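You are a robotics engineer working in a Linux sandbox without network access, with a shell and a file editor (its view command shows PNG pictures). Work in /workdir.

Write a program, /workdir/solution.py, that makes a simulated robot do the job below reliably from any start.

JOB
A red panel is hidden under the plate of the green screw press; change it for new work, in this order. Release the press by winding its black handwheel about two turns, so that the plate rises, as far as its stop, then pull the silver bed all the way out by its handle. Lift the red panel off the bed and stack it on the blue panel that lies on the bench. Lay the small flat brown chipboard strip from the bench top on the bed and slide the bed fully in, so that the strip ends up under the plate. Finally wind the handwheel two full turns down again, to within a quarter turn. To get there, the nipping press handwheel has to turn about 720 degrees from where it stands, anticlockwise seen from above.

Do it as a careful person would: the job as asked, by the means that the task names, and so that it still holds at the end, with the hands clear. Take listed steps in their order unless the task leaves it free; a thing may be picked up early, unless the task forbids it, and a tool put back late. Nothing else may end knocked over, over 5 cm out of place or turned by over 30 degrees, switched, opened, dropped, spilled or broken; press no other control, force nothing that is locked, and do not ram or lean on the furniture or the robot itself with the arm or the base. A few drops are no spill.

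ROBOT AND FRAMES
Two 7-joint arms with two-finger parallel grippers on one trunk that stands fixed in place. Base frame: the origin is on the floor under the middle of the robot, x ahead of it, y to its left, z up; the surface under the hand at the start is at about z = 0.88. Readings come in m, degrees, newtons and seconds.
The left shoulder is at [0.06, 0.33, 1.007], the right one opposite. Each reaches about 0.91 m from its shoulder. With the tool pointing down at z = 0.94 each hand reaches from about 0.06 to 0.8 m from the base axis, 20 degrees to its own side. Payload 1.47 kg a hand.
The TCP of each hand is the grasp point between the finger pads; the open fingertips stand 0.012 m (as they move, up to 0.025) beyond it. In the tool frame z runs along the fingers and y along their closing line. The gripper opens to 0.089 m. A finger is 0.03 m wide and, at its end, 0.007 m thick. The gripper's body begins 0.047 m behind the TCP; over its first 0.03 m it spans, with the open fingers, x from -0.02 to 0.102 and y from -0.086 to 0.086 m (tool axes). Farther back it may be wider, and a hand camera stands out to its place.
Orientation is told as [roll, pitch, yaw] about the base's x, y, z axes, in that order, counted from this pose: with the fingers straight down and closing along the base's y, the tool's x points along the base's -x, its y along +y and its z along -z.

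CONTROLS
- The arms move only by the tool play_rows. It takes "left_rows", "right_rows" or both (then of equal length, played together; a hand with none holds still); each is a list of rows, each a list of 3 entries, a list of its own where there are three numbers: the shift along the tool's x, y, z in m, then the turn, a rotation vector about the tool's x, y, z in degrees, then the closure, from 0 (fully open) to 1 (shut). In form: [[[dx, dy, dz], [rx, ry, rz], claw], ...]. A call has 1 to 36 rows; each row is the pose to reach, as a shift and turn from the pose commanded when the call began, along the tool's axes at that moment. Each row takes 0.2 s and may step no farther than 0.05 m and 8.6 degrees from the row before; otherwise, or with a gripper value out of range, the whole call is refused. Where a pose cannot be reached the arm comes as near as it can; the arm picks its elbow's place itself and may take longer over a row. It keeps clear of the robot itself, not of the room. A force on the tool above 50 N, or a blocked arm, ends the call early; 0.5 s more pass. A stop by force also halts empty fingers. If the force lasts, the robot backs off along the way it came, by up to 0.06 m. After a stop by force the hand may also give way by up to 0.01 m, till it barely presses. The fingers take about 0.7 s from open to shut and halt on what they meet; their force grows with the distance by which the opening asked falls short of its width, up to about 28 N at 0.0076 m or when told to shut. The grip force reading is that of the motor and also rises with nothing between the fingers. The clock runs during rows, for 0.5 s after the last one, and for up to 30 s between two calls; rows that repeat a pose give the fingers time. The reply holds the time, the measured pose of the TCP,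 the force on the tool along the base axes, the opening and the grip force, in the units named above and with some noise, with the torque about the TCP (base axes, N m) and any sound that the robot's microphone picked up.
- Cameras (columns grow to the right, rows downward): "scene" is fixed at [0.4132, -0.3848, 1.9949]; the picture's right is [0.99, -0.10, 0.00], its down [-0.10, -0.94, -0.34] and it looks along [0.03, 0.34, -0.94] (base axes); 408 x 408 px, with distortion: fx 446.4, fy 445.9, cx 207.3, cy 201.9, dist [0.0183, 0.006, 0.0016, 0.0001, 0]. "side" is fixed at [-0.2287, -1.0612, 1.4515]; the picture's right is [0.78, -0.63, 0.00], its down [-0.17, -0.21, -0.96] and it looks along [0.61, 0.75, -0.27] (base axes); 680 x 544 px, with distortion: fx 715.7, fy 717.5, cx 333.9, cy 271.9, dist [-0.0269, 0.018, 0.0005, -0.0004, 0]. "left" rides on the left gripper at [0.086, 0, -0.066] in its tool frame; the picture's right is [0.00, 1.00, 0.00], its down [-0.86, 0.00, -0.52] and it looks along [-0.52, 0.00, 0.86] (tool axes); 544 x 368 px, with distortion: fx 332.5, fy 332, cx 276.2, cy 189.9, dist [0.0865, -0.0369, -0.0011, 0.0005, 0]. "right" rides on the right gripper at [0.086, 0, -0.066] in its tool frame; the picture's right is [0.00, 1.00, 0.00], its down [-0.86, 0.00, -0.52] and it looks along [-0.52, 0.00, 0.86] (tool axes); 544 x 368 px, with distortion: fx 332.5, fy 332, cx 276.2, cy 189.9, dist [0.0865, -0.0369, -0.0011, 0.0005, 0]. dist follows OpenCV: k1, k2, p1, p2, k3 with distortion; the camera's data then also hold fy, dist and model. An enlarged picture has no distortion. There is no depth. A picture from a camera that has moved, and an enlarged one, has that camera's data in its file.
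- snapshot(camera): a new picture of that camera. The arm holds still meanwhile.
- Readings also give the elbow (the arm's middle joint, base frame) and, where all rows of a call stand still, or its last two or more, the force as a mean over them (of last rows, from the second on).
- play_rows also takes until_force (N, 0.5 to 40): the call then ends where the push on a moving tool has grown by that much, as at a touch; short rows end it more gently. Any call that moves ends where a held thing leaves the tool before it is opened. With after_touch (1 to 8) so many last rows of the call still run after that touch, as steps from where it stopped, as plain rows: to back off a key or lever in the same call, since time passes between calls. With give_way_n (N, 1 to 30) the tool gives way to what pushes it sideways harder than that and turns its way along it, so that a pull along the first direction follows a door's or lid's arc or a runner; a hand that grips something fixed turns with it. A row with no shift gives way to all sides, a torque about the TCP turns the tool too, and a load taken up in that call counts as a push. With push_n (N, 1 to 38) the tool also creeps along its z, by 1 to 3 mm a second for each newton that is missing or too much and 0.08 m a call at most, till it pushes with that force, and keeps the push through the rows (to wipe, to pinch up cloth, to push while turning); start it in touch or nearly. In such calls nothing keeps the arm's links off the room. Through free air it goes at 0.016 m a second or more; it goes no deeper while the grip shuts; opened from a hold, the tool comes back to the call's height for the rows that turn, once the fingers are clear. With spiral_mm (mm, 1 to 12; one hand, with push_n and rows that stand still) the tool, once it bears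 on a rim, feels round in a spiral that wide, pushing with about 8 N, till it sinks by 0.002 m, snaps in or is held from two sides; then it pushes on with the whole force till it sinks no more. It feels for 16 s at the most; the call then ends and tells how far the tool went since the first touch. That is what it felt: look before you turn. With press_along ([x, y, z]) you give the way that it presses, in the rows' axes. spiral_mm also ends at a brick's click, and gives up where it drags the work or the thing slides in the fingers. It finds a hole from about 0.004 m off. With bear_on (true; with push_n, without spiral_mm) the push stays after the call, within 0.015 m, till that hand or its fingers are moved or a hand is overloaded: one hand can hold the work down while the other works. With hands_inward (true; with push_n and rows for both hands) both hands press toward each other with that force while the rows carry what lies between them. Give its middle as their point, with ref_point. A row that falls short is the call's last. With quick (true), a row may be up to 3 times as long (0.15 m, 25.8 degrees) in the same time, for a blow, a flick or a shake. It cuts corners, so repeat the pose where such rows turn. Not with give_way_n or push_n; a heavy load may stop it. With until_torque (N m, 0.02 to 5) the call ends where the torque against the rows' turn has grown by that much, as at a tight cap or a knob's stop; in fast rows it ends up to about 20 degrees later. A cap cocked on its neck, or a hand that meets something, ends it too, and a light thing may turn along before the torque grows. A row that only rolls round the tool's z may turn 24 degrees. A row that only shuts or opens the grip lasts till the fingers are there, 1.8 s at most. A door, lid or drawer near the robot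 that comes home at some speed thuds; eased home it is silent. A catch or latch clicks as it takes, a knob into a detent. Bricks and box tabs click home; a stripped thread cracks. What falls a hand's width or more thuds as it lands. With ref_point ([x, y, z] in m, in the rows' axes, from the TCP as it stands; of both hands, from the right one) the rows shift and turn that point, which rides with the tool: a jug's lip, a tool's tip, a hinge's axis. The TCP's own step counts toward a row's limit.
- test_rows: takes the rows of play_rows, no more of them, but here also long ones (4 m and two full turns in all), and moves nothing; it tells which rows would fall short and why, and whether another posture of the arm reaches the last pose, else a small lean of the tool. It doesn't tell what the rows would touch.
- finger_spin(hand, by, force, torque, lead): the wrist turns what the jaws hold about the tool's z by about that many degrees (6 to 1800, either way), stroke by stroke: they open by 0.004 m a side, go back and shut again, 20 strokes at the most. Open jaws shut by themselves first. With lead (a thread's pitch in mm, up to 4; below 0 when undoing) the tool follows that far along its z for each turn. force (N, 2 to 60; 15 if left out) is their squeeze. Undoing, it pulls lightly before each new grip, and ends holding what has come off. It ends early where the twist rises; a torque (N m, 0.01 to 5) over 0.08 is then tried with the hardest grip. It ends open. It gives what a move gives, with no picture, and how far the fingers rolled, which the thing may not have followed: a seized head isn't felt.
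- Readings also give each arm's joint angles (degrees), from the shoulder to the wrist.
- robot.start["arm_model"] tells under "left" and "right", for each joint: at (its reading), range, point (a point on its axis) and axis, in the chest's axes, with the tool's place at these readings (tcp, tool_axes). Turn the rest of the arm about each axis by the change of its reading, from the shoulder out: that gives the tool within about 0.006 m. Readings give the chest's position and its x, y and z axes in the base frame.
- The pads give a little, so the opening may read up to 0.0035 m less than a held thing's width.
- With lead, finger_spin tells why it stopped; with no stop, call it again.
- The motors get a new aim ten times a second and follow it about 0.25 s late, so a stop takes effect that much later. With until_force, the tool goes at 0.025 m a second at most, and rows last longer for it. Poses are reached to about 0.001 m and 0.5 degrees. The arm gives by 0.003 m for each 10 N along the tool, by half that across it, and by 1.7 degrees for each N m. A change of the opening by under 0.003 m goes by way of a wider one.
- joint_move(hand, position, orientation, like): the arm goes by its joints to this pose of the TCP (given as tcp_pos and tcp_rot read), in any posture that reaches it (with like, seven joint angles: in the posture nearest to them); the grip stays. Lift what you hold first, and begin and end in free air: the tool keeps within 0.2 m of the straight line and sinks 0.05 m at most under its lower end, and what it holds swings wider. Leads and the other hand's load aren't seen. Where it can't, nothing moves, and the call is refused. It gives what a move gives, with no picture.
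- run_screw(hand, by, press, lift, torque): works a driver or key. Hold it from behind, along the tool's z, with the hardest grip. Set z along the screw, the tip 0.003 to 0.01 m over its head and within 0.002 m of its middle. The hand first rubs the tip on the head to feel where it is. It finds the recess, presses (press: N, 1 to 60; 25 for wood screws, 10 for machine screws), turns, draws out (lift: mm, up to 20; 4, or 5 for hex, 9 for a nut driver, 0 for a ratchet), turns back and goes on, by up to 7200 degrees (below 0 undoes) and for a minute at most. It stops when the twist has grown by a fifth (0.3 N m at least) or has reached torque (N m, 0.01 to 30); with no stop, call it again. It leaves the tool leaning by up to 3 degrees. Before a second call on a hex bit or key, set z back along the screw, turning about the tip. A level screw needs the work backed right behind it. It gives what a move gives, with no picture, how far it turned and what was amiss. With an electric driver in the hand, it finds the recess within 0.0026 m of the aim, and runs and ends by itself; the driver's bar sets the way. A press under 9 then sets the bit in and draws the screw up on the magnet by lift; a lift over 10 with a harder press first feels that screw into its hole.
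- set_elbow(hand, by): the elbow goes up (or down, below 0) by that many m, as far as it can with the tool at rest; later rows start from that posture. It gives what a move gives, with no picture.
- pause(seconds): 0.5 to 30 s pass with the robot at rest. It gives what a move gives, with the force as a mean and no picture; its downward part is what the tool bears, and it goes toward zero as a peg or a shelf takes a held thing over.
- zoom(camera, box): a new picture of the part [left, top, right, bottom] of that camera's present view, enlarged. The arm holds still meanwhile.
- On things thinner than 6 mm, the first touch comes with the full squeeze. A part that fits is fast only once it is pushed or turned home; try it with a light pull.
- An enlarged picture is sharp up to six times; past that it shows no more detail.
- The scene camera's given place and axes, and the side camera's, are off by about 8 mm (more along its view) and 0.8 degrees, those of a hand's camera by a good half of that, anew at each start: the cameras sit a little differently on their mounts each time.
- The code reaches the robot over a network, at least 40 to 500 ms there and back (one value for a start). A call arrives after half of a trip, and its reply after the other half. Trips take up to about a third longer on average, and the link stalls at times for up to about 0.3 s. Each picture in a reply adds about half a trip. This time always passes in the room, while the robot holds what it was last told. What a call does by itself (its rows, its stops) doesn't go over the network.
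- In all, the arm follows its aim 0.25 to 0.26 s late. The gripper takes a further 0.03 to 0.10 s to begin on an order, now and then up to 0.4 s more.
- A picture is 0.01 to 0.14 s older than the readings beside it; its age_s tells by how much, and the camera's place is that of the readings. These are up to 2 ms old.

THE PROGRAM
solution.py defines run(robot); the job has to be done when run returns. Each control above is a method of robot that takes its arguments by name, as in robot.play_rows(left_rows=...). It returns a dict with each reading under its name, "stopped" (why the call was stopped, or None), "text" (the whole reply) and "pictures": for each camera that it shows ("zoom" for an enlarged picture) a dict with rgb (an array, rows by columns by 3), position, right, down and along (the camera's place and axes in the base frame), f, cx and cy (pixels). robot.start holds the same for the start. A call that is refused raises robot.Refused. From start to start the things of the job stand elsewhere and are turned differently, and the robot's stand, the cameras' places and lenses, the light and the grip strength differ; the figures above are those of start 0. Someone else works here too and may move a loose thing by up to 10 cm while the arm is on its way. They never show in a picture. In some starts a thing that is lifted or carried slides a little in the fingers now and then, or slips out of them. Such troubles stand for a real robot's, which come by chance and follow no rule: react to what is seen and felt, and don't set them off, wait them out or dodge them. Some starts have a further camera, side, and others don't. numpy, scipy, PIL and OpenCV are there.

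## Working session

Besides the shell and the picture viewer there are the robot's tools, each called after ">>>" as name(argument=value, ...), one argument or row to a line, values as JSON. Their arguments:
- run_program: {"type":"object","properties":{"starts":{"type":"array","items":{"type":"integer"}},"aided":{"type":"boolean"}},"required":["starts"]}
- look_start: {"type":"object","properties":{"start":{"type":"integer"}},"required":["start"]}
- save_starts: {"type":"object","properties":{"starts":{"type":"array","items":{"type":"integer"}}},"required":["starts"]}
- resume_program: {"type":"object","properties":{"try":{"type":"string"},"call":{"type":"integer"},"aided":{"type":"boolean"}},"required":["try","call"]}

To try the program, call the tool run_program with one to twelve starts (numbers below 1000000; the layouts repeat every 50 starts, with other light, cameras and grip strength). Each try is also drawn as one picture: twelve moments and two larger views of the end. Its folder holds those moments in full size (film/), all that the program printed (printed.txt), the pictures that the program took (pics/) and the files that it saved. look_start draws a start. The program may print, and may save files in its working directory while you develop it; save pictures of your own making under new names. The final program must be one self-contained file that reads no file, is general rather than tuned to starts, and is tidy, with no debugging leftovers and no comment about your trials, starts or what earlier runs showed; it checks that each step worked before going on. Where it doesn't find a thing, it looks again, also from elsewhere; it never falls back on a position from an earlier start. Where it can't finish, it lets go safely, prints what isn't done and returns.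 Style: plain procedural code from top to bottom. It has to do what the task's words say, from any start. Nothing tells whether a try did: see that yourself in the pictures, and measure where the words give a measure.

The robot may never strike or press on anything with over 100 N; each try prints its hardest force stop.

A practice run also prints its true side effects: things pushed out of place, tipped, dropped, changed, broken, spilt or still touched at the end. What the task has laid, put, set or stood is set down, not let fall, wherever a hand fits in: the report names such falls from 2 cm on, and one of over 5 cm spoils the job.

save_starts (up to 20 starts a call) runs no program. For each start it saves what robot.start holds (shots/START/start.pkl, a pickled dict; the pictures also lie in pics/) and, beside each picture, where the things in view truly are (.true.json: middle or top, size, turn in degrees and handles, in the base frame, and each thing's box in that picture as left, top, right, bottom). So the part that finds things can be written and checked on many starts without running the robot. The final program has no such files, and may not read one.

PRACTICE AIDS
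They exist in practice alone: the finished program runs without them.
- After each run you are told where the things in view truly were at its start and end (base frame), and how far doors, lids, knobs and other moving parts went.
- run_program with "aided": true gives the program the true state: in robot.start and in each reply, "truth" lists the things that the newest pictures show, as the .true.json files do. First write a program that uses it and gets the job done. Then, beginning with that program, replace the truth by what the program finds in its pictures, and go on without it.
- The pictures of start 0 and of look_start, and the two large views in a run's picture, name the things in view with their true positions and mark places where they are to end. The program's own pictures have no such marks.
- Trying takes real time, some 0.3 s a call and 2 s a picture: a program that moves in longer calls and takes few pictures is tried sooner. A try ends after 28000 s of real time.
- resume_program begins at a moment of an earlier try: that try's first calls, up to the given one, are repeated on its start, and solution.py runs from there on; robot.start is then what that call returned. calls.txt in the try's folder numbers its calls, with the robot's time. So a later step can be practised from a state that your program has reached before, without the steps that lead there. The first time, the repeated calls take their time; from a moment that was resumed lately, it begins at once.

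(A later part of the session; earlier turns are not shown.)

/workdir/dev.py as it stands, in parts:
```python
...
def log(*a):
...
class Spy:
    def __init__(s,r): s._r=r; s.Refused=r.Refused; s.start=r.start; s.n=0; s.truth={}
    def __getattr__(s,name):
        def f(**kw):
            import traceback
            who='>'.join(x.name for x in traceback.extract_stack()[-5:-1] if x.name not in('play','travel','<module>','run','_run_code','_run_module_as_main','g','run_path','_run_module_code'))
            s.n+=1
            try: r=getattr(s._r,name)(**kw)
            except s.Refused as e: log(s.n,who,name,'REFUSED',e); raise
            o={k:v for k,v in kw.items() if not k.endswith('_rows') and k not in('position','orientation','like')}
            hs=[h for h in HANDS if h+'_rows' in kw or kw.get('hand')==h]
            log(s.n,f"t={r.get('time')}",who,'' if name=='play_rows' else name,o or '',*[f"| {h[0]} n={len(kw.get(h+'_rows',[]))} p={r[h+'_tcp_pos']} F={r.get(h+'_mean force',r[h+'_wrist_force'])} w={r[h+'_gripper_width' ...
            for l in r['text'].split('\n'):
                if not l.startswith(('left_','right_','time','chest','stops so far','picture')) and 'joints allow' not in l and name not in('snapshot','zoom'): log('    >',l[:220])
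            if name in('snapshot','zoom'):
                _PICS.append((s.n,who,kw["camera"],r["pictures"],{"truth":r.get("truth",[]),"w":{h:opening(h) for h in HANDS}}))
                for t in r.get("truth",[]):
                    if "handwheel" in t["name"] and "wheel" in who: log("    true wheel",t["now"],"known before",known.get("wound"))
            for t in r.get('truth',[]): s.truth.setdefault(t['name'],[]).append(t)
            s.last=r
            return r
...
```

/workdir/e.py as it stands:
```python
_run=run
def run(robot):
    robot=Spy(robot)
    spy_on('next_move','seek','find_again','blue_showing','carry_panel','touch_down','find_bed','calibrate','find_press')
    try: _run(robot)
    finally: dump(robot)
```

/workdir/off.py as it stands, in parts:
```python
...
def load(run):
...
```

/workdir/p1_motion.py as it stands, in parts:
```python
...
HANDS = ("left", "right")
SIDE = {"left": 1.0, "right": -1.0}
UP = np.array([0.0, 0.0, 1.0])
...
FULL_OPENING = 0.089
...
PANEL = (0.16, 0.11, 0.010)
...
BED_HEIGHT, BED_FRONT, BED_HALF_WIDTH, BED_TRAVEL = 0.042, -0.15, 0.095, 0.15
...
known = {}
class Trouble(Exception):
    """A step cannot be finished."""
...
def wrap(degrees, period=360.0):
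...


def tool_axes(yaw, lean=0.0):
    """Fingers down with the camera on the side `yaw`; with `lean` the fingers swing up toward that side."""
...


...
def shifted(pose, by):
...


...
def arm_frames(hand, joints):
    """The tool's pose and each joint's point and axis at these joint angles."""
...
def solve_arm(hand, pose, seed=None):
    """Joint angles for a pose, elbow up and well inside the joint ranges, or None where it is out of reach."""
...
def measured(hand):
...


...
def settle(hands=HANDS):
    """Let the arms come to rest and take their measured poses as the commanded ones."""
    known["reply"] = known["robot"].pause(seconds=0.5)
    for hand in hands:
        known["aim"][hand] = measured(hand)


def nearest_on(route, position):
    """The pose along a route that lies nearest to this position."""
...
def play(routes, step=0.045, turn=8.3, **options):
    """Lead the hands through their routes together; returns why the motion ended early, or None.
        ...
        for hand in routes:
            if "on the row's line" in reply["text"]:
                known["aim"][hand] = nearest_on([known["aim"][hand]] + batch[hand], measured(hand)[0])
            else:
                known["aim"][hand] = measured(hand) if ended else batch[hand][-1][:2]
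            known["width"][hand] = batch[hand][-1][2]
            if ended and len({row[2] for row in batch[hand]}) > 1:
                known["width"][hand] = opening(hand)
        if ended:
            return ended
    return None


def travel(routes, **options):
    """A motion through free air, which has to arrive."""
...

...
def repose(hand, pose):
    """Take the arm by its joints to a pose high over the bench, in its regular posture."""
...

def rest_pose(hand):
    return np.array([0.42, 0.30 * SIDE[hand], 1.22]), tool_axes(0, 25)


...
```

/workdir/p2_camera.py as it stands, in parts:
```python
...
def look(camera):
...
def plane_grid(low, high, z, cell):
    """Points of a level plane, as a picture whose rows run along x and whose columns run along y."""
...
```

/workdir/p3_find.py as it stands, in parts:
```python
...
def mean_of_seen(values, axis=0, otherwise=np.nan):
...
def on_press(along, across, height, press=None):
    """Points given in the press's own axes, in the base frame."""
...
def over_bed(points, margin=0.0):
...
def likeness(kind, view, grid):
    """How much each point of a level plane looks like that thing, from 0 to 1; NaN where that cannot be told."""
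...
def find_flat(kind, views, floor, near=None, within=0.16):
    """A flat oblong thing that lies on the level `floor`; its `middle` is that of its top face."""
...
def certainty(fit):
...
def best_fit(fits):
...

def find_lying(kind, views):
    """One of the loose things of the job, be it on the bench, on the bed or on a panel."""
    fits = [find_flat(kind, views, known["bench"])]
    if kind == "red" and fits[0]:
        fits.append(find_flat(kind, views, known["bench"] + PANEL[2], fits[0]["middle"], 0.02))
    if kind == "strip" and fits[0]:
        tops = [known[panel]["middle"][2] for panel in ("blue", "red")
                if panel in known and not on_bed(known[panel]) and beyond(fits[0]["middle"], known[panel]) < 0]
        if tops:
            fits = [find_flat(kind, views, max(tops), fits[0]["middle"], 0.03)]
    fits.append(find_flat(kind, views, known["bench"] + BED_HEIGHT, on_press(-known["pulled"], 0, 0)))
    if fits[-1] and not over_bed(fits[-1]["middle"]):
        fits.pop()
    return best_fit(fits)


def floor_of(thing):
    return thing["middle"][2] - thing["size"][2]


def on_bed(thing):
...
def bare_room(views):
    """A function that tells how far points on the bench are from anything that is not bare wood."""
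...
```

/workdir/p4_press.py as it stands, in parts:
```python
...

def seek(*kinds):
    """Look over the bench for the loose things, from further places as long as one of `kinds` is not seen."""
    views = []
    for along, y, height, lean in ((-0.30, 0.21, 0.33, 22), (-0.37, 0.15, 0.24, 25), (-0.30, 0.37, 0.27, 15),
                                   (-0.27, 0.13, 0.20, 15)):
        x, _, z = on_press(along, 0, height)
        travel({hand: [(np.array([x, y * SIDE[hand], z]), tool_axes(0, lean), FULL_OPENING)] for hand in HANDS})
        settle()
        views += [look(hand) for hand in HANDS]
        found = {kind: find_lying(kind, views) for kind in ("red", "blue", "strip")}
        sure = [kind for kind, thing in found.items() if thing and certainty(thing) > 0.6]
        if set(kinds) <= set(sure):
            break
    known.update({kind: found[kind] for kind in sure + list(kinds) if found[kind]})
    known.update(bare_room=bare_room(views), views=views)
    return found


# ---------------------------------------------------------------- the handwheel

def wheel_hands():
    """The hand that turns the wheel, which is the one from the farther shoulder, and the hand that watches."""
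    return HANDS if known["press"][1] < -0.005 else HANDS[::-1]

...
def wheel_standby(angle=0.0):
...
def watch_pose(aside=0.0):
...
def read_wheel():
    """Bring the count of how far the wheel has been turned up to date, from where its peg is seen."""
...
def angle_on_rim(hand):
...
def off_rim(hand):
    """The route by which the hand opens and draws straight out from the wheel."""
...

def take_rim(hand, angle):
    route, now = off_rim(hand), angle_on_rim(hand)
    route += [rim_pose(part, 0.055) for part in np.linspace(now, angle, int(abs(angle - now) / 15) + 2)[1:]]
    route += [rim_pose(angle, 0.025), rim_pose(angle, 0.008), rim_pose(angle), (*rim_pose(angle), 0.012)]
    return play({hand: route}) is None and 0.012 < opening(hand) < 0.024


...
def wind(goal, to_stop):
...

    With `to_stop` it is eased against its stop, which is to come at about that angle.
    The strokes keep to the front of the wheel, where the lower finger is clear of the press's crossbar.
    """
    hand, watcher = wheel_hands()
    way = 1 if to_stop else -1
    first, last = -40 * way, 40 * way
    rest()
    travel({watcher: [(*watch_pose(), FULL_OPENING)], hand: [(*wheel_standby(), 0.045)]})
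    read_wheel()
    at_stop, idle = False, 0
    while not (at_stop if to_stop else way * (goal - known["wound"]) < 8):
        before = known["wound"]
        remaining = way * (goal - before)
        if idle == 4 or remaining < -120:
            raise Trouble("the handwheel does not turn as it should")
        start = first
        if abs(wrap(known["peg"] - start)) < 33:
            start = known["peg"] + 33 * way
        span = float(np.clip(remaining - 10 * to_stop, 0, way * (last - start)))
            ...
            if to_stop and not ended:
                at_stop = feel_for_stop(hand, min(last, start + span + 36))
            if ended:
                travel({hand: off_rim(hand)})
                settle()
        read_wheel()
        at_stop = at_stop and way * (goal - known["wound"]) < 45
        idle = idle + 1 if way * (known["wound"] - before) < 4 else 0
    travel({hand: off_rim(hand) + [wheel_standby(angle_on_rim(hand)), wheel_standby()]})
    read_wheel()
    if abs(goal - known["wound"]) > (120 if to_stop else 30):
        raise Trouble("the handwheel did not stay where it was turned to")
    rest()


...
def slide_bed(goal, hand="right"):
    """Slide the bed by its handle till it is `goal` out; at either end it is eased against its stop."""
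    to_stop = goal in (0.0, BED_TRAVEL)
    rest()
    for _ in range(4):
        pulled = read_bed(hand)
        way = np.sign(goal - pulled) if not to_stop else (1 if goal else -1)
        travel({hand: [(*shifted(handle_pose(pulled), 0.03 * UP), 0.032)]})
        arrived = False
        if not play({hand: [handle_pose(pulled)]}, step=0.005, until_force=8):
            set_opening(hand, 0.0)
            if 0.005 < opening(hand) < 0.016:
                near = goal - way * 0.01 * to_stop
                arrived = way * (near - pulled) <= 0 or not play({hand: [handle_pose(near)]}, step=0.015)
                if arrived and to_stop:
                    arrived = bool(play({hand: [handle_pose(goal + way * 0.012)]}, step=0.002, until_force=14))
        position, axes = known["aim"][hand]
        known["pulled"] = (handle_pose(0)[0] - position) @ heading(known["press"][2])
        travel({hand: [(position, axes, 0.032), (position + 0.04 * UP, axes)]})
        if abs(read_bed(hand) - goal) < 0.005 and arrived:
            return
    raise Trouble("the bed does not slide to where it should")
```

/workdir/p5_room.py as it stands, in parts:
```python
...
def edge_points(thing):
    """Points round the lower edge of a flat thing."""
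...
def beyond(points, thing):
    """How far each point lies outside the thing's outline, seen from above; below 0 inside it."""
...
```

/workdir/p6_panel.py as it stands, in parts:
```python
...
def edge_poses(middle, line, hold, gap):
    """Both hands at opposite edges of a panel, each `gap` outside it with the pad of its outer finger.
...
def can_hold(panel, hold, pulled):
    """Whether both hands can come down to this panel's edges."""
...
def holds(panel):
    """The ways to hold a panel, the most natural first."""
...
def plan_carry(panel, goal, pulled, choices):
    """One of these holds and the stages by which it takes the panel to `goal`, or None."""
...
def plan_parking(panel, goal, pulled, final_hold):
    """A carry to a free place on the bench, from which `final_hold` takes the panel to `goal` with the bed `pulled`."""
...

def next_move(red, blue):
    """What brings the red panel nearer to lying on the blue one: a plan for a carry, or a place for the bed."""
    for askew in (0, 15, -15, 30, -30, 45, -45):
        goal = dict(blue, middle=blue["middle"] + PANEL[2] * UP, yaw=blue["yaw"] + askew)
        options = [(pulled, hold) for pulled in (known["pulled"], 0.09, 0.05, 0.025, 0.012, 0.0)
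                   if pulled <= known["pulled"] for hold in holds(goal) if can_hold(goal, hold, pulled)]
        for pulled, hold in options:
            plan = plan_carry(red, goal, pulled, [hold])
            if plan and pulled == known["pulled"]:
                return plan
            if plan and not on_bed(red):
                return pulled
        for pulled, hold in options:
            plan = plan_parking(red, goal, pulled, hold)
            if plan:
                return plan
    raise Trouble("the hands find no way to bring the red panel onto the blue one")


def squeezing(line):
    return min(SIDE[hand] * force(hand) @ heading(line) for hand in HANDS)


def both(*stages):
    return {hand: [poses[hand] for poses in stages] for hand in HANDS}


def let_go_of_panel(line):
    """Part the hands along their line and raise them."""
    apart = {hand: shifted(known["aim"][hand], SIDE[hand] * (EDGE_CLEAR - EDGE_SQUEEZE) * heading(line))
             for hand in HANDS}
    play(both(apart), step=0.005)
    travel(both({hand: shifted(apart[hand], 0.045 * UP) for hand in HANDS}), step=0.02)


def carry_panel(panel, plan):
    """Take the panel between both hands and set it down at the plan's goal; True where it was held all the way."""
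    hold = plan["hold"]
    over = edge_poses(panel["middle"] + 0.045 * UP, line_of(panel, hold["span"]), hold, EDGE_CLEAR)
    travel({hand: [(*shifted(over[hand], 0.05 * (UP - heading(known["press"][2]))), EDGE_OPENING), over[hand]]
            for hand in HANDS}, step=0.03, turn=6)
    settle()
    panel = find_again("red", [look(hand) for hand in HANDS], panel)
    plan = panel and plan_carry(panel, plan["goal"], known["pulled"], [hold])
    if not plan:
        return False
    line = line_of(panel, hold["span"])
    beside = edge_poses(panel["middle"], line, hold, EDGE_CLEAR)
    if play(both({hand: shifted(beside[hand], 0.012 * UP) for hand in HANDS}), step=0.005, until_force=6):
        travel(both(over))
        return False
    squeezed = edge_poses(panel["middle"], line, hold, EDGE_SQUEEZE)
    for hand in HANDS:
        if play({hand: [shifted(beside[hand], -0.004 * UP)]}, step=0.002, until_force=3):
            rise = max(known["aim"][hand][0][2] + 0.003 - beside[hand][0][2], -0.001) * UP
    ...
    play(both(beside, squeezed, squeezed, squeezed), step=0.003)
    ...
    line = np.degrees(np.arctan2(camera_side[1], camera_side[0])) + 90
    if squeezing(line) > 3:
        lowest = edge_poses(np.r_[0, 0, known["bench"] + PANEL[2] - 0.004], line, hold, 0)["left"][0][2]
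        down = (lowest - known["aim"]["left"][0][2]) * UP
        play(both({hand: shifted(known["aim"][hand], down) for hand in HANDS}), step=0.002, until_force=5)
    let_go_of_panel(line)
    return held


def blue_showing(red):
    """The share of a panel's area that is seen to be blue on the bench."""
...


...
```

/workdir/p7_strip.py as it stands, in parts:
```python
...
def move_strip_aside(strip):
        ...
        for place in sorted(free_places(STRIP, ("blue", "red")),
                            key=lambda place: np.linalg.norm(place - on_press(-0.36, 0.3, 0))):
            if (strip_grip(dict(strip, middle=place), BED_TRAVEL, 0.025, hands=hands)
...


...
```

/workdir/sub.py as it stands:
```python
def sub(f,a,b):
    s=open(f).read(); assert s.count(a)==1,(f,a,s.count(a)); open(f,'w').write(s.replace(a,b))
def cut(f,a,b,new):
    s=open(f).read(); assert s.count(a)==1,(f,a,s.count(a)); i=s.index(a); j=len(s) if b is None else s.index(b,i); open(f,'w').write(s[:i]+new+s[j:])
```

```bash
cd /workdir && python3 - <<'E'
from sub import *
# posture
sub('p1_motion.py','''def rest_pose(hand):''','''def straighten(hands):
    """Where an arm has drifted out of its regular posture, take it back there, with the hand in its place."""
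    for hand in hands:
        regular = solve_arm(hand, known["aim"][hand])
        if regular is not None and np.abs(regular - known["reply"][hand + "_joint angles"]).max() > 40:
            repose(hand, known["aim"][hand])


def rest_pose(hand):''')
f='p4_press.py'
sub(f,'''    for hand in hands:
        regular = solve_arm(hand, rest_pose(hand))
        if np.abs(regular - known["reply"][hand + "_joint angles"]).max() > 45:
            repose(hand, rest_pose(hand))
''','''    straighten(hands)
''')
cut(f,'def seek(*kinds):','# ---------------------------------------------------------------- the handwheel','''def seek(*kinds):
    """Look over the bench for the loose things, from further places as long as one of `kinds` is not plainly seen."""
    views, found, wanted = [], {}, ("blue", "red", "strip")
    for along, y, height, lean in ((-0.30, 0.21, 0.33, 22), (-0.37, 0.15, 0.24, 25), (-0.30, 0.37, 0.27, 15),
                                   (-0.27, 0.13, 0.20, 15)):
        x, _, z = on_press(along, 0, height)
        travel({hand: [(np.array([x, y * SIDE[hand], z]), tool_axes(0, lean), FULL_OPENING)] for hand in HANDS})
        settle()
        if not views:
            straighten(HANDS)
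        views += [look(hand) for hand in HANDS]
        for kind in wanted:
            found[kind] = find_lying(kind, views)
            if found[kind] and (kind in kinds or certainty(found[kind]) > 0.45):
                known[kind] = found[kind]
        wanted = [kind for kind in kinds if not found[kind] or certainty(found[kind]) <= 0.45]
        if not wanted:
            break
    known.update(bare_room=bare_room(views), views=views)
    return found


''')
sub(f,'''    travel({watcher: [(*watch_pose(), FULL_OPENING)], hand: [(*wheel_standby(), 0.045)]})
    read_wheel()
''','''    travel({watcher: [(*watch_pose(), FULL_OPENING)], hand: [(*wheel_standby(), 0.045)]})
    straighten([hand])
    read_wheel()
''')
sub(f,'''            if ended:
                travel({hand: off_rim(hand)})
                settle()
''','''            if ended or known["reply"][hand + "_joint angles"][5] < 28:
                leave_rim(hand)
                straighten([hand])
''')
sub(f,'''    travel({hand: off_rim(hand) + [wheel_standby(angle_on_rim(hand)), wheel_standby()]})
    read_wheel()
''','''    leave_rim(hand)
    read_wheel()
''')
sub(f,'''def take_rim(hand, angle):''','''def leave_rim(hand):
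    travel({hand: off_rim(hand) + [wheel_standby(angle_on_rim(hand)), wheel_standby()]})
    settle()


def take_rim(hand, angle):''')
sub(f,'step=0.002, until_force=14))','step=0.001, until_force=14))')
# level of the red panel
cut('p3_find.py','def find_lying(kind, views):','def floor_of','''def find_lying(kind, views):
    """One of the loose things of the job, be it on the bench, on a panel or on the bed."""
    thing = find_flat(kind, views, known["bench"])
    beneath = [known[panel] for panel in {"blue": [], "red": ["blue"], "strip": ["blue", "red"]}[kind] if panel in known]
    tops = [panel["middle"][2] for panel in beneath if thing and not on_bed(panel) and beyond(thing["middle"], panel) < 0]
    if tops:
        thing = find_flat(kind, views, max(tops), thing["middle"], 0.03)
    laid = find_flat(kind, views, known["bench"] + BED_HEIGHT, on_press(-known["pulled"], 0, 0))
    return best_fit([thing, laid if laid and over_bed(laid["middle"]) else None])


''')
sub('p7_strip.py','on_press(-0.36, 0.3, 0)','on_press(-0.265, 0.38, 0)')
f='p6_panel.py'
cut(f,'def next_move(red, blue):','def squeezing','''def next_move(red, blue):
    """What brings the red panel nearer to lying squarely on the blue one: a plan for a carry, or a place for the bed.

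    Where the hands cannot lay it squarely they lay it askew; None where that cannot be bettered.
    """
    stacked = is_stacked(red, blue, 0.012)
    for askew in (0,) if stacked else (0, 15, -15, 30, -30, 45, -45):
        goal = dict(blue, middle=blue["middle"] + PANEL[2] * UP, yaw=blue["yaw"] + askew)
        options = [(pulled, hold) for pulled in (known["pulled"], 0.09, 0.05, 0.025, 0.012, 0.0)
                   if pulled <= known["pulled"] for hold in holds(goal) if can_hold(goal, hold, pulled)]
        for pulled, hold in options:
            plan = plan_carry(red, goal, pulled, [hold])
            if plan and pulled == known["pulled"]:
                return plan
            if plan and not on_bed(red):
                return pulled
        for pulled, hold in [] if stacked else options[:4]:
            plan = plan_parking(red, goal, pulled, hold)
            if plan:
                return plan
    if not stacked:
        raise Trouble("the hands find no way to bring the red panel onto the blue one")
    return None


''')
sub(f,'''def next_move(red, blue):''','''def is_stacked(red, blue, within):
    return not on_bed(red) and np.linalg.norm((red["middle"] - blue["middle"])[:2]) < within


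def next_move(red, blue):''')
sub(f,'''    if squeezing(line) > 3:
        lowest = edge_poses(np.r_[0, 0, known["bench"] + PANEL[2] - 0.004], line, hold, 0)["left"][0][2]
''','''    if squeezing(line) > 3:
        sag = np.mean([known["aim"][hand][0] - measured(hand)[0] for hand in HANDS], 0) * [1, 1, 0]
        play(both({hand: shifted(known["aim"][hand], sag) for hand in HANDS}))
        lowest = edge_poses(np.r_[0, 0, known["bench"] + PANEL[2] - 0.004], line, hold, 0)["left"][0][2]
''')
cut(f,'def blue_showing(red):',None,'''def stray_blue():
    """The share of the blue panel that is seen outside the place where it is thought to lie."""
    cell = 0.004
    grid = plane_grid((0.12, -0.7), (0.78, 0.7), known["bench"] + PANEL[2], cell)
    blue = mean_of_seen([likeness("blue", view, grid) for view in known["views"]], otherwise=0) > 0.6
    outside = beyond(grid, known["blue"])
    return np.sum(blue & (outside > 0.006) & (outside < 0.12)) * cell ** 2 / (PANEL[0] * PANEL[1])


def uncover_blue(red):
    """A carry that takes the red panel off the blue one, so that this can be seen."""
    for hold in holds(red):
        plan = can_hold(red, hold, known["pulled"]) and plan_parking(red, red, known["pulled"], hold)
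        if plan:
            return plan
    raise Trouble("there is no free place for the red panel")


def stack_red():
    """Lift the red panel off the bed and stack it squarely on the blue one, by way of the bench where need be."""
    for attempt in range(10):
        found = seek("red")
        if "blue" not in known or (stray_blue() > 0.04 and not found["blue"]):
            found = seek("red", "blue")
        red, blue = found["red"], known.get("blue")
        if red is None or blue is None:
            raise Trouble("the %s panel is not to be seen" % ("blue" if red else "red"))
        if stray_blue() > 0.04 and not on_bed(red) and beyond(edge_points(red), blue).min() < 0:
            move = uncover_blue(red)
        elif is_stacked(red, blue, 0.006 + 0.0015 * attempt) and abs(wrap(red["yaw"] - blue["yaw"], 180)) < 5 + attempt:
            return
        else:
            move = next_move(red, blue)
        if move is None:
            return
        if isinstance(move, dict):
            carry_panel(red, move)
        else:
            slide_bed(move)
    raise Trouble("the red panel does not come to lie on the blue one")
''')
sub(f,'''    """Take the panel between both hands and set it down at the plan's goal; True where it was held all the way."""''','''    """Take the panel between both hands and set it down at the plan's goal, or earlier where it does not hold."""''')
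sub(f,'''    if not plan:
        return False
    line''','''    if not plan:
        return
    line''')
sub(f,'''        travel(both(over))
        return False''','''        travel(both(over))
        return''')
sub(f,'''    let_go_of_panel(line)
    return held
''','''    let_go_of_panel(line)
''')
sub('e.py',"'blue_showing','carry_panel'","'stray_blue','squeezing'")
sub('dev.py','''                for t in r.get("truth",[]):
''','''                for t in r.get("truth",[]):
                    key=("strip" if "offcut" in t["name"] else "panel%.2f"%t["centre"][2]) if ("offcut" in t["name"] or "panel" in t["name"]) and "centre" in t and t["centre"][0]<.67 else None
                    if key and (t["centre"],t.get("yaw")) not in s.seen: s.seen.append((t["centre"],t.get("yaw"))); log("    TRUE",t["name"][:16],t["centre"],t.get("yaw"),t.get("tilt",""))
''')
sub('dev.py','s.truth={}','s.truth={}; s.seen=[]')
E
python3 -c "
import json;print([t for t in json.load(open('shots/0/pics/000_scene.true.json'))['things'] if 'offcut' in t['name']])" ; cat > t12.py <<'E'
exec(open('off.py').read())
d,V=load('015_start13'); known.update(d['known'])
known['press']=np.array([.795,.02,0]); p=wheel_standby(); g=solve_arm('right',p)
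for q in([-22,6,71,113,-114,57,30],[-58,-18,94,110,-101,36,36],[-73,-81,65,123,-54,-26,36]):
    P=np.array([arm_frames('right',x)[0] for x in np.linspace(q,g,20)]); print(P.min(0)-p[0],P.max(0)-p[0])
E
python3 t12.py; sh build.sh
```

```text
[{'name': 'chipboard offcut', 'centre': [0.561, 0.107, 0.882], 'size': [0.03, 0.07, 0.004], 'yaw': 32.0, 'tilt': 0, 'foot_top_z': [0.88, 0.884], 'box': [220, 144, 245, 169]}]
[-0.0016  0.     -0.0114] [0.0008 0.0044 0.0034]
[-0.0205 -0.0248  0.    ] [0.0005 0.0061 0.0853]
[-0.1423 -0.1133 -0.0293] [0.0024 0.     0.2278]
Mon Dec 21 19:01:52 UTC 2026
```

```bash
cd /workdir; cp solution.py v/sol_017.py
```

```text
(no output)
```

>>> run_program(
  starts=[10,3,12,19,27,15],
  aided=true,
)

```text
start 10: the program ran to its end; ended at 443 s after 180 calls; force stops 0; side effects: none; picture: runs/017_start10/film.png
truly, at the start (base frame, m): nipping press handwheel middle [0.782, -0.13, 1.146], turned to 719.6 degrees (shut 0.0, open 1080.0); nipping press bed middle [0.757, -0.13, 0.917], slid to 0.0 (shut 0.0, open 0.15); paper-faced lid panel middle [0.795, -0.13, 0.927], turned -90.0 degrees; paper-faced lid panel middle [0.53, -0.326, 0.885], turned -144.0 degrees; chipboard offcut middle [0.349, 0.221, 0.882], turned -123.0 degrees; nipping press bed plate top [0.795, -0.13, 0.922], turned -90.0 degrees
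truly, at the end (base frame, m): nipping press handwheel middle [0.782, -0.131, 1.146], turned to 718.2 degrees (shut 0.0, open 1080.0); nipping press bed middle [0.757, -0.13, 0.917], slid to 0.0 (shut 0.0, open 0.15); paper-faced lid panel middle [0.53, -0.326, 0.895], turned 35.0 degrees; paper-faced lid panel middle [0.53, -0.326, 0.885], turned -144.0 degrees; chipboard offcut middle [0.796, -0.131, 0.925], turned 180.0 degrees; foil press dial middle [0.728, 0.312, 1.108], turned to -60.0 degrees (shut -60.0, open 60.0); foil press switch middle [0.733, 0.235, 1.108], turned to -8.0 degrees (shut -8.0, open 8.0); foil press lever middle [0.83, 0.183, 1.26], turned to -0.0 degrees (shut 0.0, open 60.0); hot foil head middle [0.795, 0.274, 1.008], slid to -0.0 (shut 0.0, open 0.04); jelly glue cube middle [0.66, 0.465, 0.896], turned -90.0 degrees
truly, parts that move: nipping press handwheel turns from 0 (shut) to 1080 (open) degrees: 719.6 at the start, 0 to 719.6 on the way, 718.2 at the end; nipping press bed slides from 0 (shut) to 150 (open) mm: 0 at the start, 0 to 150 on the way, 0 at the end; foil press dial turns from -60 (shut) to 60 (open) degrees: -60 at the start, -60 to -60 on the way, -60 at the end; foil press switch turns from -8 (shut) to 8 (open) degrees: -8 at the start, -8 to -8 on the way, -8 at the end; foil press lever turns from 0 (shut) to 60 (open) degrees: -0 at the start, -0 to -0 on the way, -0 at the end; hot foil head slides from 0 (shut) to 40 (open) mm: -0 at the start, -0 to -0 on the way, -0 at the end; nipping press platen slides from 0 (shut) to 27 (open) mm: 18 at the start, 0 to 18 on the way, 18 at the end; foil press bed slides from 0 (shut) to 150 (open) mm: 0 at the start, 0 to 0 on the way, 0 at the end
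The job is done.

start 3: the program ran to its end; ended at 457 s after 208 calls; force stops 0; side effects: none; picture: runs/017_start3/film.png
truly, at the start (base frame, m): nipping press handwheel middle [0.733, 0.02, 1.146], turned to 719.6 degrees (shut 0.0, open 1080.0); nipping press bed middle [0.707, 0.02, 0.917], slid to 0.0 (shut 0.0, open 0.15); paper-faced lid panel middle [0.745, 0.02, 0.927], turned -90.0 degrees; paper-faced lid panel middle [0.49, -0.169, 0.885], turned 115.0 degrees; chipboard offcut middle [0.286, 0.221, 0.882], turned -86.0 degrees
truly, at the end (base frame, m): nipping press handwheel middle [0.733, 0.02, 1.146], turned to 721.7 degrees (shut 0.0, open 1080.0); nipping press bed middle [0.707, 0.02, 0.917], slid to -0.0 (shut 0.0, open 0.15); paper-faced lid panel middle [0.491, -0.169, 0.895], turned -65.0 degrees; paper-faced lid panel middle [0.49, -0.169, 0.885], turned 115.0 degrees; chipboard offcut middle [0.745, 0.021, 0.925], turned 0.0 degrees; foil press switch middle [0.683, 0.385, 1.108], turned to -8.0 degrees (shut -8.0, open 8.0); foil press dial middle [0.678, 0.462, 1.108], turned to -60.0 degrees (shut -60.0, open 60.0); foil press lever middle [0.78, 0.333, 1.26], turned to -0.0 degrees (shut 0.0, open 60.0); paper-faced lid panel middle [0.611, 0.24, 0.885], turned 0.0 degrees; sanding block middle [0.62, -0.42, 0.895], turned 0.0 degrees; hot foil head middle [0.745, 0.424, 1.008], slid to -0.0 (shut 0.0, open 0.04); paste brush middle [0.68, -0.335, 0.888], turned 0.0 degrees; foil press bed middle [0.707, 0.43, 0.917], slid to 0.0 (shut 0.0, open 0.15); empty tape core middle [0.595, -0.53, 0.889], turned -90.0 degrees
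truly, parts that move: nipping press handwheel turns from 0 (shut) to 1080 (open) degrees: 719.6 at the start, -0 to 721.7 on the way, 721.7 at the end; nipping press bed slides from 0 (shut) to 150 (open) mm: 0 at the start, 0 to 150 on the way, -0 at the end; foil press switch turns from -8 (shut) to 8 (open) degrees: -8 at the start, -8 to -8 on the way, -8 at the end; foil press dial turns from -60 (shut) to 60 (open) degrees: -60 at the start, -60 to -60 on the way, -60 at the end; foil press lever turns from 0 (shut) to 60 (open) degrees: -0 at the start, -0 to -0 on the way, -0 at the end; hot foil head slides from 0 (shut) to 40 (open) mm: -0 at the start, -0 to -0 on the way, -0 at the end; foil press bed slides from 0 (shut) to 150 (open) mm: 0 at the start, 0 to 0 on the way, 0 at the end; nipping press platen slides from 0 (shut) to 27 (open) mm: 18 at the start, 0 to 18 on the way, 18 at the end
The job is done.

start 12: the program ran to its end; ended at 460 s after 208 calls; force stops 2, the hardest at 50 N; side effects: none; picture: runs/017_start12/film.png
truly, at the start (base frame, m): nipping press handwheel middle [0.733, -0.03, 1.146], turned to 719.6 degrees (shut 0.0, open 1080.0); nipping press bed middle [0.707, -0.03, 0.917], slid to 0.0 (shut 0.0, open 0.15); paper-faced lid panel middle [0.745, -0.03, 0.927], turned -90.0 degrees; paper-faced lid panel middle [0.318, -0.435, 0.885], turned 1.0 degrees; chipboard offcut middle [0.433, 0.28, 0.882], turned -68.0 degrees
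truly, at the end (base frame, m): nipping press handwheel middle [0.733, -0.03, 1.146], turned to 718.0 degrees (shut 0.0, open 1080.0); nipping press bed middle [0.707, -0.03, 0.917], slid to -0.0 (shut 0.0, open 0.15); paper-faced lid panel middle [0.318, -0.435, 0.895], turned 1.0 degrees; paper-faced lid panel middle [0.318, -0.435, 0.885], turned 1.0 degrees; chipboard offcut middle [0.747, -0.031, 0.925], turned 0.0 degrees; foil press switch middle [0.683, 0.335, 1.108], turned to -8.0 degrees (shut -8.0, open 8.0); foil press dial middle [0.678, 0.412, 1.108], turned to -60.0 degrees (shut -60.0, open 60.0); foil press lever middle [0.78, 0.283, 1.26], turned to -0.0 degrees (shut 0.0, open 60.0); paper-faced lid panel middle [0.571, 0.19, 0.885], turned 0.0 degrees; hot foil head middle [0.745, 0.374, 1.008], slid to -0.0 (shut 0.0, open 0.04); sanding block middle [0.62, -0.47, 0.895], turned 0.0 degrees; foil press bed middle [0.707, 0.38, 0.917], slid to 0.0 (shut 0.0, open 0.15); paste brush middle [0.68, -0.385, 0.888], turned 0.0 degrees
truly, parts that move: nipping press handwheel turns from 0 (shut) to 1080 (open) degrees: 719.6 at the start, 0 to 719.6 on the way, 718 at the end; nipping press bed slides from 0 (shut) to 150 (open) mm: 0 at the start, 0 to 150 on the way, -0 at the end; foil press switch turns from -8 (shut) to 8 (open) degrees: -8 at the start, -8 to -8 on the way, -8 at the end; foil press dial turns from -60 (shut) to 60 (open) degrees: -60 at the start, -60 to -60 on the way, -60 at the end; foil press lever turns from 0 (shut) to 60 (open) degrees: -0 at the start, -0 to -0 on the way, -0 at the end; hot foil head slides from 0 (shut) to 40 (open) mm: -0 at the start, -0 to -0 on the way, -0 at the end; foil press bed slides from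 0 (shut) to 150 (open) mm: 0 at the start, 0 to 0 on the way, 0 at the end; nipping press platen slides from 0 (shut) to 27 (open) mm: 18 at the start, 0 to 18 on the way, 18 at the end
The job is done.

start 19: the program ran to its end; ended at 470 s after 202 calls; force stops 0; side effects: none; picture: runs/017_start19/film.png
truly, at the start (base frame, m): nipping press handwheel middle [0.733, -0.03, 1.146], turned to 719.6 degrees (shut 0.0, open 1080.0); nipping press bed middle [0.707, -0.03, 0.917], slid to 0.0 (shut 0.0, open 0.15); paper-faced lid panel middle [0.745, -0.03, 0.927], turned -90.0 degrees; paper-faced lid panel middle [0.335, -0.088, 0.885], turned -163.0 degrees; chipboard offcut middle [0.569, 0.207, 0.882], turned 18.0 degrees
truly, at the end (base frame, m): nipping press handwheel middle [0.733, -0.03, 1.146], turned to 719.1 degrees (shut 0.0, open 1080.0); nipping press bed middle [0.707, -0.03, 0.917], slid to -0.0 (shut 0.0, open 0.15); paper-faced lid panel middle [0.336, -0.089, 0.895], turned -163.0 degrees; paper-faced lid panel middle [0.335, -0.088, 0.885], turned -163.0 degrees; chipboard offcut middle [0.745, -0.03, 0.925], turned 0.0 degrees; foil press switch middle [0.683, 0.335, 1.108], turned to -8.0 degrees (shut -8.0, open 8.0); foil press dial middle [0.678, 0.412, 1.108], turned to -60.0 degrees (shut -60.0, open 60.0); foil press lever middle [0.78, 0.283, 1.26], turned to -0.0 degrees (shut 0.0, open 60.0); hot foil head middle [0.745, 0.374, 1.008], slid to -0.0 (shut 0.0, open 0.04); sanding block middle [0.62, -0.47, 0.895], turned 0.0 degrees; foil press bed middle [0.707, 0.38, 0.917], slid to 0.0 (shut 0.0, open 0.15); paste brush middle [0.68, -0.385, 0.888], turned 0.0 degrees
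truly, parts that move: nipping press handwheel turns from 0 (shut) to 1080 (open) degrees: 719.6 at the start, -0 to 719.6 on the way, 719.1 at the end; nipping press bed slides from 0 (shut) to 150 (open) mm: 0 at the start, 0 to 150 on the way, -0 at the end; foil press switch turns from -8 (shut) to 8 (open) degrees: -8 at the start, -8 to -8 on the way, -8 at the end; foil press dial turns from -60 (shut) to 60 (open) degrees: -60 at the start, -60 to -60 on the way, -60 at the end; foil press lever turns from 0 (shut) to 60 (open) degrees: -0 at the start, -0 to -0 on the way, -0 at the end; hot foil head slides from 0 (shut) to 40 (open) mm: -0 at the start, -0 to -0 on the way, -0 at the end; foil press bed slides from 0 (shut) to 150 (open) mm: 0 at the start, 0 to 0 on the way, 0 at the end; nipping press platen slides from 0 (shut) to 27 (open) mm: 18 at the start, 0 to 18 on the way, 18 at the end
The job is done.

start 27: the program ran to its end; ended at 495 s after 219 calls; force stops 0; side effects: none; picture: runs/017_start27/film.png
truly, at the start (base frame, m): nipping press handwheel middle [0.733, -0.03, 1.146], turned to 719.6 degrees (shut 0.0, open 1080.0); nipping press bed middle [0.707, -0.03, 0.917], slid to 0.0 (shut 0.0, open 0.15); paper-faced lid panel middle [0.745, -0.03, 0.927], turned -90.0 degrees; paper-faced lid panel middle [0.508, -0.114, 0.885], turned -87.0 degrees; chipboard offcut middle [0.315, 0.387, 0.882], turned -110.0 degrees; nipping press bed plate top [0.745, -0.03, 0.922], turned -90.0 degrees
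truly, at the end (base frame, m): nipping press handwheel middle [0.733, -0.03, 1.146], turned to 719.2 degrees (shut 0.0, open 1080.0); nipping press bed middle [0.707, -0.03, 0.917], slid to -0.0 (shut 0.0, open 0.15); paper-faced lid panel middle [0.507, -0.114, 0.895], turned -87.0 degrees; paper-faced lid panel middle [0.508, -0.114, 0.885], turned -87.0 degrees; chipboard offcut middle [0.747, -0.03, 0.925], turned 180.0 degrees; foil press switch middle [0.683, 0.335, 1.108], turned to -8.0 degrees (shut -8.0, open 8.0); foil press dial middle [0.678, 0.412, 1.108], turned to -60.0 degrees (shut -60.0, open 60.0); foil press lever middle [0.78, 0.283, 1.26], turned to -0.0 degrees (shut 0.0, open 60.0); hot foil head middle [0.745, 0.374, 1.008], slid to -0.0 (shut 0.0, open 0.04); paper-faced lid panel middle [0.621, 0.19, 0.885], turned 0.0 degrees; sanding block middle [0.62, -0.47, 0.895], turned 0.0 degrees; foil press bed middle [0.707, 0.38, 0.917], slid to 0.0 (shut 0.0, open 0.15); paste brush middle [0.68, -0.385, 0.888], turned 0.0 degrees
truly, parts that move: nipping press handwheel turns from 0 (shut) to 1080 (open) degrees: 719.6 at the start, 0.2 to 719.6 on the way, 719.2 at the end; nipping press bed slides from 0 (shut) to 150 (open) mm: 0 at the start, 0 to 150 on the way, -0 at the end; foil press switch turns from -8 (shut) to 8 (open) degrees: -8 at the start, -8 to -8 on the way, -8 at the end; foil press dial turns from -60 (shut) to 60 (open) degrees: -60 at the start, -60 to -60 on the way, -60 at the end; foil press lever turns from 0 (shut) to 60 (open) degrees: -0 at the start, -0 to -0 on the way, -0 at the end; hot foil head slides from 0 (shut) to 40 (open) mm: -0 at the start, -0 to -0 on the way, -0 at the end; foil press bed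 slides from 0 (shut) to 150 (open) mm: 0 at the start, 0 to 0 on the way, 0 at the end; nipping press platen slides from 0 (shut) to 27 (open) mm: 18 at the start, 0 to 18 on the way, 18 at the end
The job is done.

start 15: the program ran to its end; ended at 530 s after 239 calls; force stops 1, the hardest at 50 N; side effects: none; picture: runs/017_start15/film.png
truly, at the start (base frame, m): nipping press handwheel middle [0.733, 0.02, 1.146], turned to 719.6 degrees (shut 0.0, open 1080.0); nipping press bed middle [0.707, 0.02, 0.917], slid to 0.0 (shut 0.0, open 0.15); paper-faced lid panel middle [0.364, 0.078, 0.885], turned 8.0 degrees; chipboard offcut middle [0.39, 0.179, 0.882], turned 88.0 degrees; nipping press bed plate top [0.745, 0.02, 0.922], turned -90.0 degrees
truly, at the end (base frame, m): nipping press handwheel middle [0.733, 0.019, 1.146], turned to 715.1 degrees (shut 0.0, open 1080.0); nipping press bed middle [0.707, 0.02, 0.917], slid to -0.0 (shut 0.0, open 0.15); paper-faced lid panel middle [0.366, 0.079, 0.895], turned 8.0 degrees; paper-faced lid panel middle [0.364, 0.078, 0.885], turned 8.0 degrees; chipboard offcut middle [0.746, 0.021, 0.925], turned 0.0 degrees; nipping press bed plate top [0.745, 0.02, 0.922], turned -90.0 degrees; foil press switch middle [0.683, 0.385, 1.108], turned to -8.0 degrees (shut -8.0, open 8.0); foil press lever middle [0.78, 0.333, 1.26], turned to -0.0 degrees (shut 0.0, open 60.0); paper-faced lid panel middle [0.607, 0.24, 0.885], turned 0.0 degrees; sanding block middle [0.62, -0.42, 0.895], turned 0.0 degrees; hot foil head middle [0.745, 0.424, 1.008], slid to -0.0 (shut 0.0, open 0.04); paste brush middle [0.68, -0.335, 0.888], turned 0.0 degrees; foil press bed middle [0.707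, 0.43, 0.917], slid to 0.0 (shut 0.0, open 0.15); empty tape core middle [0.595, -0.53, 0.889], turned -90.0 degrees
truly, parts that move: nipping press handwheel turns from 0 (shut) to 1080 (open) degrees: 719.6 at the start, -0 to 719.6 on the way, 715.1 at the end; nipping press bed slides from 0 (shut) to 150 (open) mm: 0 at the start, 0 to 150 on the way, -0 at the end; foil press switch turns from -8 (shut) to 8 (open) degrees: -8 at the start, -8 to -8 on the way, -8 at the end; foil press lever turns from 0 (shut) to 60 (open) degrees: -0 at the start, -0 to -0 on the way, -0 at the end; hot foil head slides from 0 (shut) to 40 (open) mm: -0 at the start, -0 to -0 on the way, -0 at the end; foil press bed slides from 0 (shut) to 150 (open) mm: 0 at the start, 0 to 0 on the way, 0 at the end; nipping press platen slides from 0 (shut) to 27 (open) mm: 18 at the start, 0 to 18 on the way, 17.9 at the end
The job is done.
```

```bash
cd /workdir; cp solution.py v/good_017.py; for s in 10 3 12 19 27 15; do echo == $s; grep -B3 -A1 -E "passed its limit|held thing|thud|blocked|reach|REFUSED" runs/017_start$s/log.txt | grep -vE "true wheel|snapshot" | cut -c1-200; done
```

```text
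== 10
138 t=337.5 push_bed_in>slide_bed>set_opening   | r n=1 p=[0.4541,-0.1295,0.9302] F=[0.32,-0.19,0.05] w=0.0095 g=28.1 q=[10,-9,17,136,-4,42,-58]
139 t=340.2 push_bed_in>slide_bed   | r n=10 p=[0.592,-0.1297,0.9302] F=[-3.6,-0.1,1.3] w=0.0095 g=27.5 q=[8,13,14,109,-11,47,-61]
140 t=344.7 push_bed_in>slide_bed  {'until_force': 14} | r n=22 p=[0.6041,-0.1297,0.9302] F=[-0.8,1.3,-0.9] w=0.0095 g=27.9 q=[8,15,14,106,-11,47,-61]
    > heard: thud
    > stopped in row 19 (right hand): the force on the tool changed by as much as was asked; the commanded pose now lies on the row's line, as far along as the tool got
== 3
197 t=436.4 close_press>wind>take_rim   | r n=13 p=[0.6685,-0.044,1.1423] F=[0.6,0.3,-6.7] w=0.0175 g=23.2 q=[29,7,2,110,-129,39,46]
198 t=438.0 close_press>wind   | r n=7 p=[0.6414,0.0237,1.1422] F=[1.0,1.3,-1.7] w=0.0175 g=11.7 q=[35,12,7,106,-115,53,36]
    > stopped in row 6 (right hand): the held thing left the tool; the commanded pose is now the measured one
199 t=440.7 wind>leave_rim   | r n=6 p=[0.5436,0.0194,1.1806] F=[0.0,-0.8,-0.5] w=0.0447 g=0.0 q=[39,-3,11,119,-107,57,31]
== 12
130 t=293.7 lay_strip>carry_strip>set_opening   | l n=1 p=[0.4337,0.2794,0.905] F=[0.11,-0.36,0.99] w=0.03 g=28.3 q=[47,-16,-38,141,-13,52,40]
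131 t=295.1 lay_strip>carry_strip   | l n=4 p=[0.4336,0.2799,0.9309] F=[0.8,-0.3,-0.8] w=0.03 g=28.1 q=[47,-19,-37,138,-13,57,41]
132 t=297.4 lay_strip>carry_strip   | l n=34 p=[0.4479,0.1995,0.9394] F=[0.0,-0.1,-0.5] w=0.018 g=0.0 q=[48,-11,-29,132,-6,57,62]
    > stopped in row 9 (left hand): the held thing left the tool; the commanded pose is now the measured one
133 t=299.5 carry_strip>draw_back   | l n=7 p=[0.4476,0.2006,0.991] F=[-0.7,0.0,0.4] w=0.044 g=0.1 q=[48,-14,-27,126,-7,66,63]
--
177 t=394.5 close_press>wind>take_rim   | l n=13 p=[0.6671,-0.0948,1.142] F=[-0.6,0.8,0.0] w=0.0176 g=28.7 q=[43,26,4,87,-108,57,28]
178 t=396.4 close_press>wind   | l n=7 p=[0.6425,0.0009,1.1419] F=[1.8,3.4,-0.6] w=0.0176 g=27.5 q=[37,7,0,110,-122,45,42]
    > stopped in row 7 (left hand): the force on the tool passed its limit at 50 N (the readings are from after the stop); the commanded pose is now the measured one
179 t=399.6 wind>leave_rim   | l n=7 p=[0.5411,-0.0322,1.18] F=[0.7,-0.2,-0.4] w=0.0444 g=0.1 q=[43,-2,8,118,-108,56,31]
--
188 t=419.3 close_press>wind>take_rim   | l n=13 p=[0.6674,-0.0955,1.142] F=[-0.2,0.4,-3.0] w=0.0175 g=27.4 q=[37,27,13,87,-110,60,27]
189 t=421.3 close_press>wind   | l n=7 p=[0.6459,0.0065,1.1421] F=[2.5,4.3,-0.8] w=0.0175 g=28.0 q=[28,7,9,110,-122,45,40]
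    > stopped in row 7 (left hand): the force on the tool passed its limit at 50 N (the readings are from after the stop); the commanded pose is now the measured one
190 t=424.0 wind>leave_rim   | l n=7 p=[0.5375,-0.0333,1.1829] F=[0.7,0.4,0.1] w=0.045 g=0.0 q=[34,-3,17,118,-107,55,31]
== 19
18 t=40.8 open_press>wind>take_rim   | l n=13 p=[0.6673,0.0363,1.142] F=[0.0,0.9,-1.1] w=0.0178 g=12.6 q=[44,8,-12,110,-127,40,47]
19 t=42.6 open_press>wind   | l n=7 p=[0.6436,-0.0494,1.142] F=[0.9,1.3,1.0] w=0.0174 g=11.6 q=[50,16,-6,101,-110,52,35]
    > stopped in row 6 (left hand): the held thing left the tool; the commanded pose is now the measured one
20 t=45.7 wind>leave_rim   | l n=6 p=[0.5439,-0.0311,1.1813] F=[0.5,0.6,0.2] w=0.0454 g=0.1 q=[55,-1,-2,117,-106,59,30]
--
26 t=58.1 open_press>wind>take_rim   | l n=13 p=[0.6672,0.0368,1.1418] F=[0.3,1.8,3.4] w=0.018 g=12.8 q=[45,8,-13,110,-127,40,47]
27 t=59.8 open_press>wind   | l n=7 p=[0.6402,-0.0347,1.1421] F=[1.5,-0.5,1.2] w=0.0177 g=12.2 q=[50,13,-7,104,-113,51,37]
    > stopped in row 6 (left hand): the held thing left the tool; the commanded pose is now the measured one
28 t=62.2 wind>leave_rim   | l n=6 p=[0.5443,-0.0297,1.1813] F=[0.3,-0.3,-0.5] w=0.044 g=0.1 q=[55,-1,-3,117,-107,59,30]
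== 27
21 t=48.7 open_press>wind>take_rim   | l n=13 p=[0.6664,0.0348,1.1422] F=[0.4,0.0,-2.7] w=0.0179 g=16.1 q=[36,7,-3,110,-127,40,45]
22 t=50.3 open_press>wind   | l n=7 p=[0.6399,-0.0279,1.142] F=[1.2,0.5,0.4] w=0.0173 g=16.6 q=[42,12,1,106,-115,52,37]
    > stopped in row 5 (left hand): the held thing left the tool; the commanded pose is now the measured one
23 t=53.1 wind>leave_rim   | l n=6 p=[0.5425,-0.0308,1.1798] F=[-0.5,0.2,-0.8] w=0.0444 g=0.1 q=[46,-2,5,118,-107,58,31]
== 15
30 t=69.5 open_press>wind>take_rim   | r n=13 p=[0.6663,0.0867,1.1422] F=[-0.3,-0.6,-0.4] w=0.0181 g=21.4 q=[36,25,13,89,-110,60,27]
31 t=71.6 open_press>wind   | r n=7 p=[0.6425,-0.0103,1.1421] F=[-1.5,2.0,-0.3] w=0.0178 g=13.0 q=[28,7,9,112,-123,45,42]
    > stopped in row 7 (right hand): the held thing left the tool; the commanded pose is now the measured one
32 t=74.8 wind>leave_rim   | r n=7 p=[0.5454,0.0178,1.1828] F=[0.2,-1.0,0.3] w=0.0443 g=0.0 q=[33,-3,16,119,-107,56,31]
--
41 t=94.7 open_press>wind>take_rim   | r n=13 p=[0.6659,0.0883,1.1419] F=[-0.1,0.0,3.3] w=0.0181 g=21.9 q=[31,26,20,89,-113,62,27]
42 t=96.6 open_press>wind   | r n=7 p=[0.6365,0.0008,1.1419] F=[-0.2,-2.0,-0.3] w=0.0177 g=21.4 q=[22,7,17,111,-121,47,39]
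    > stopped in row 7 (right hand): the force on the tool passed its limit at 50 N (the readings are from after the stop); the commanded pose is now the measured one
43 t=98.7 wind>leave_rim   | r n=6 p=[0.5391,0.0231,1.1828] F=[0.0,0.1,-0.6] w=0.0444 g=0.0 q=[27,-4,23,119,-107,56,31]
--
152 t=330.1 lay_strip>carry_strip>set_opening   | l n=1 p=[0.3876,0.1797,0.9052] F=[0.27,0.28,1.03] w=0.03 g=21.8 q=[12,-16,12,144,4,51,19]
153 t=331.6 lay_strip>carry_strip   | l n=4 p=[0.3877,0.1804,0.9303] F=[-0.6,-0.2,-0.7] w=0.03 g=21.8 q=[12,-19,11,142,4,56,18]
154 t=337.2 lay_strip>carry_strip   | l n=36 p=[0.4557,0.0715,0.9593] F=[1.1,0.0,-0.1] w=0.0181 g=0.0 q=[19,1,13,116,0,62,-29]
    > stopped in row 25 (left hand): the held thing left the tool; the commanded pose is now the measured one
155 t=339.3 carry_strip>draw_back   | l n=7 p=[0.4564,0.0712,1.0105] F=[-0.6,1.5,0.3] w=0.0442 g=0.1 q=[19,0,13,110,0,70,-29]
```

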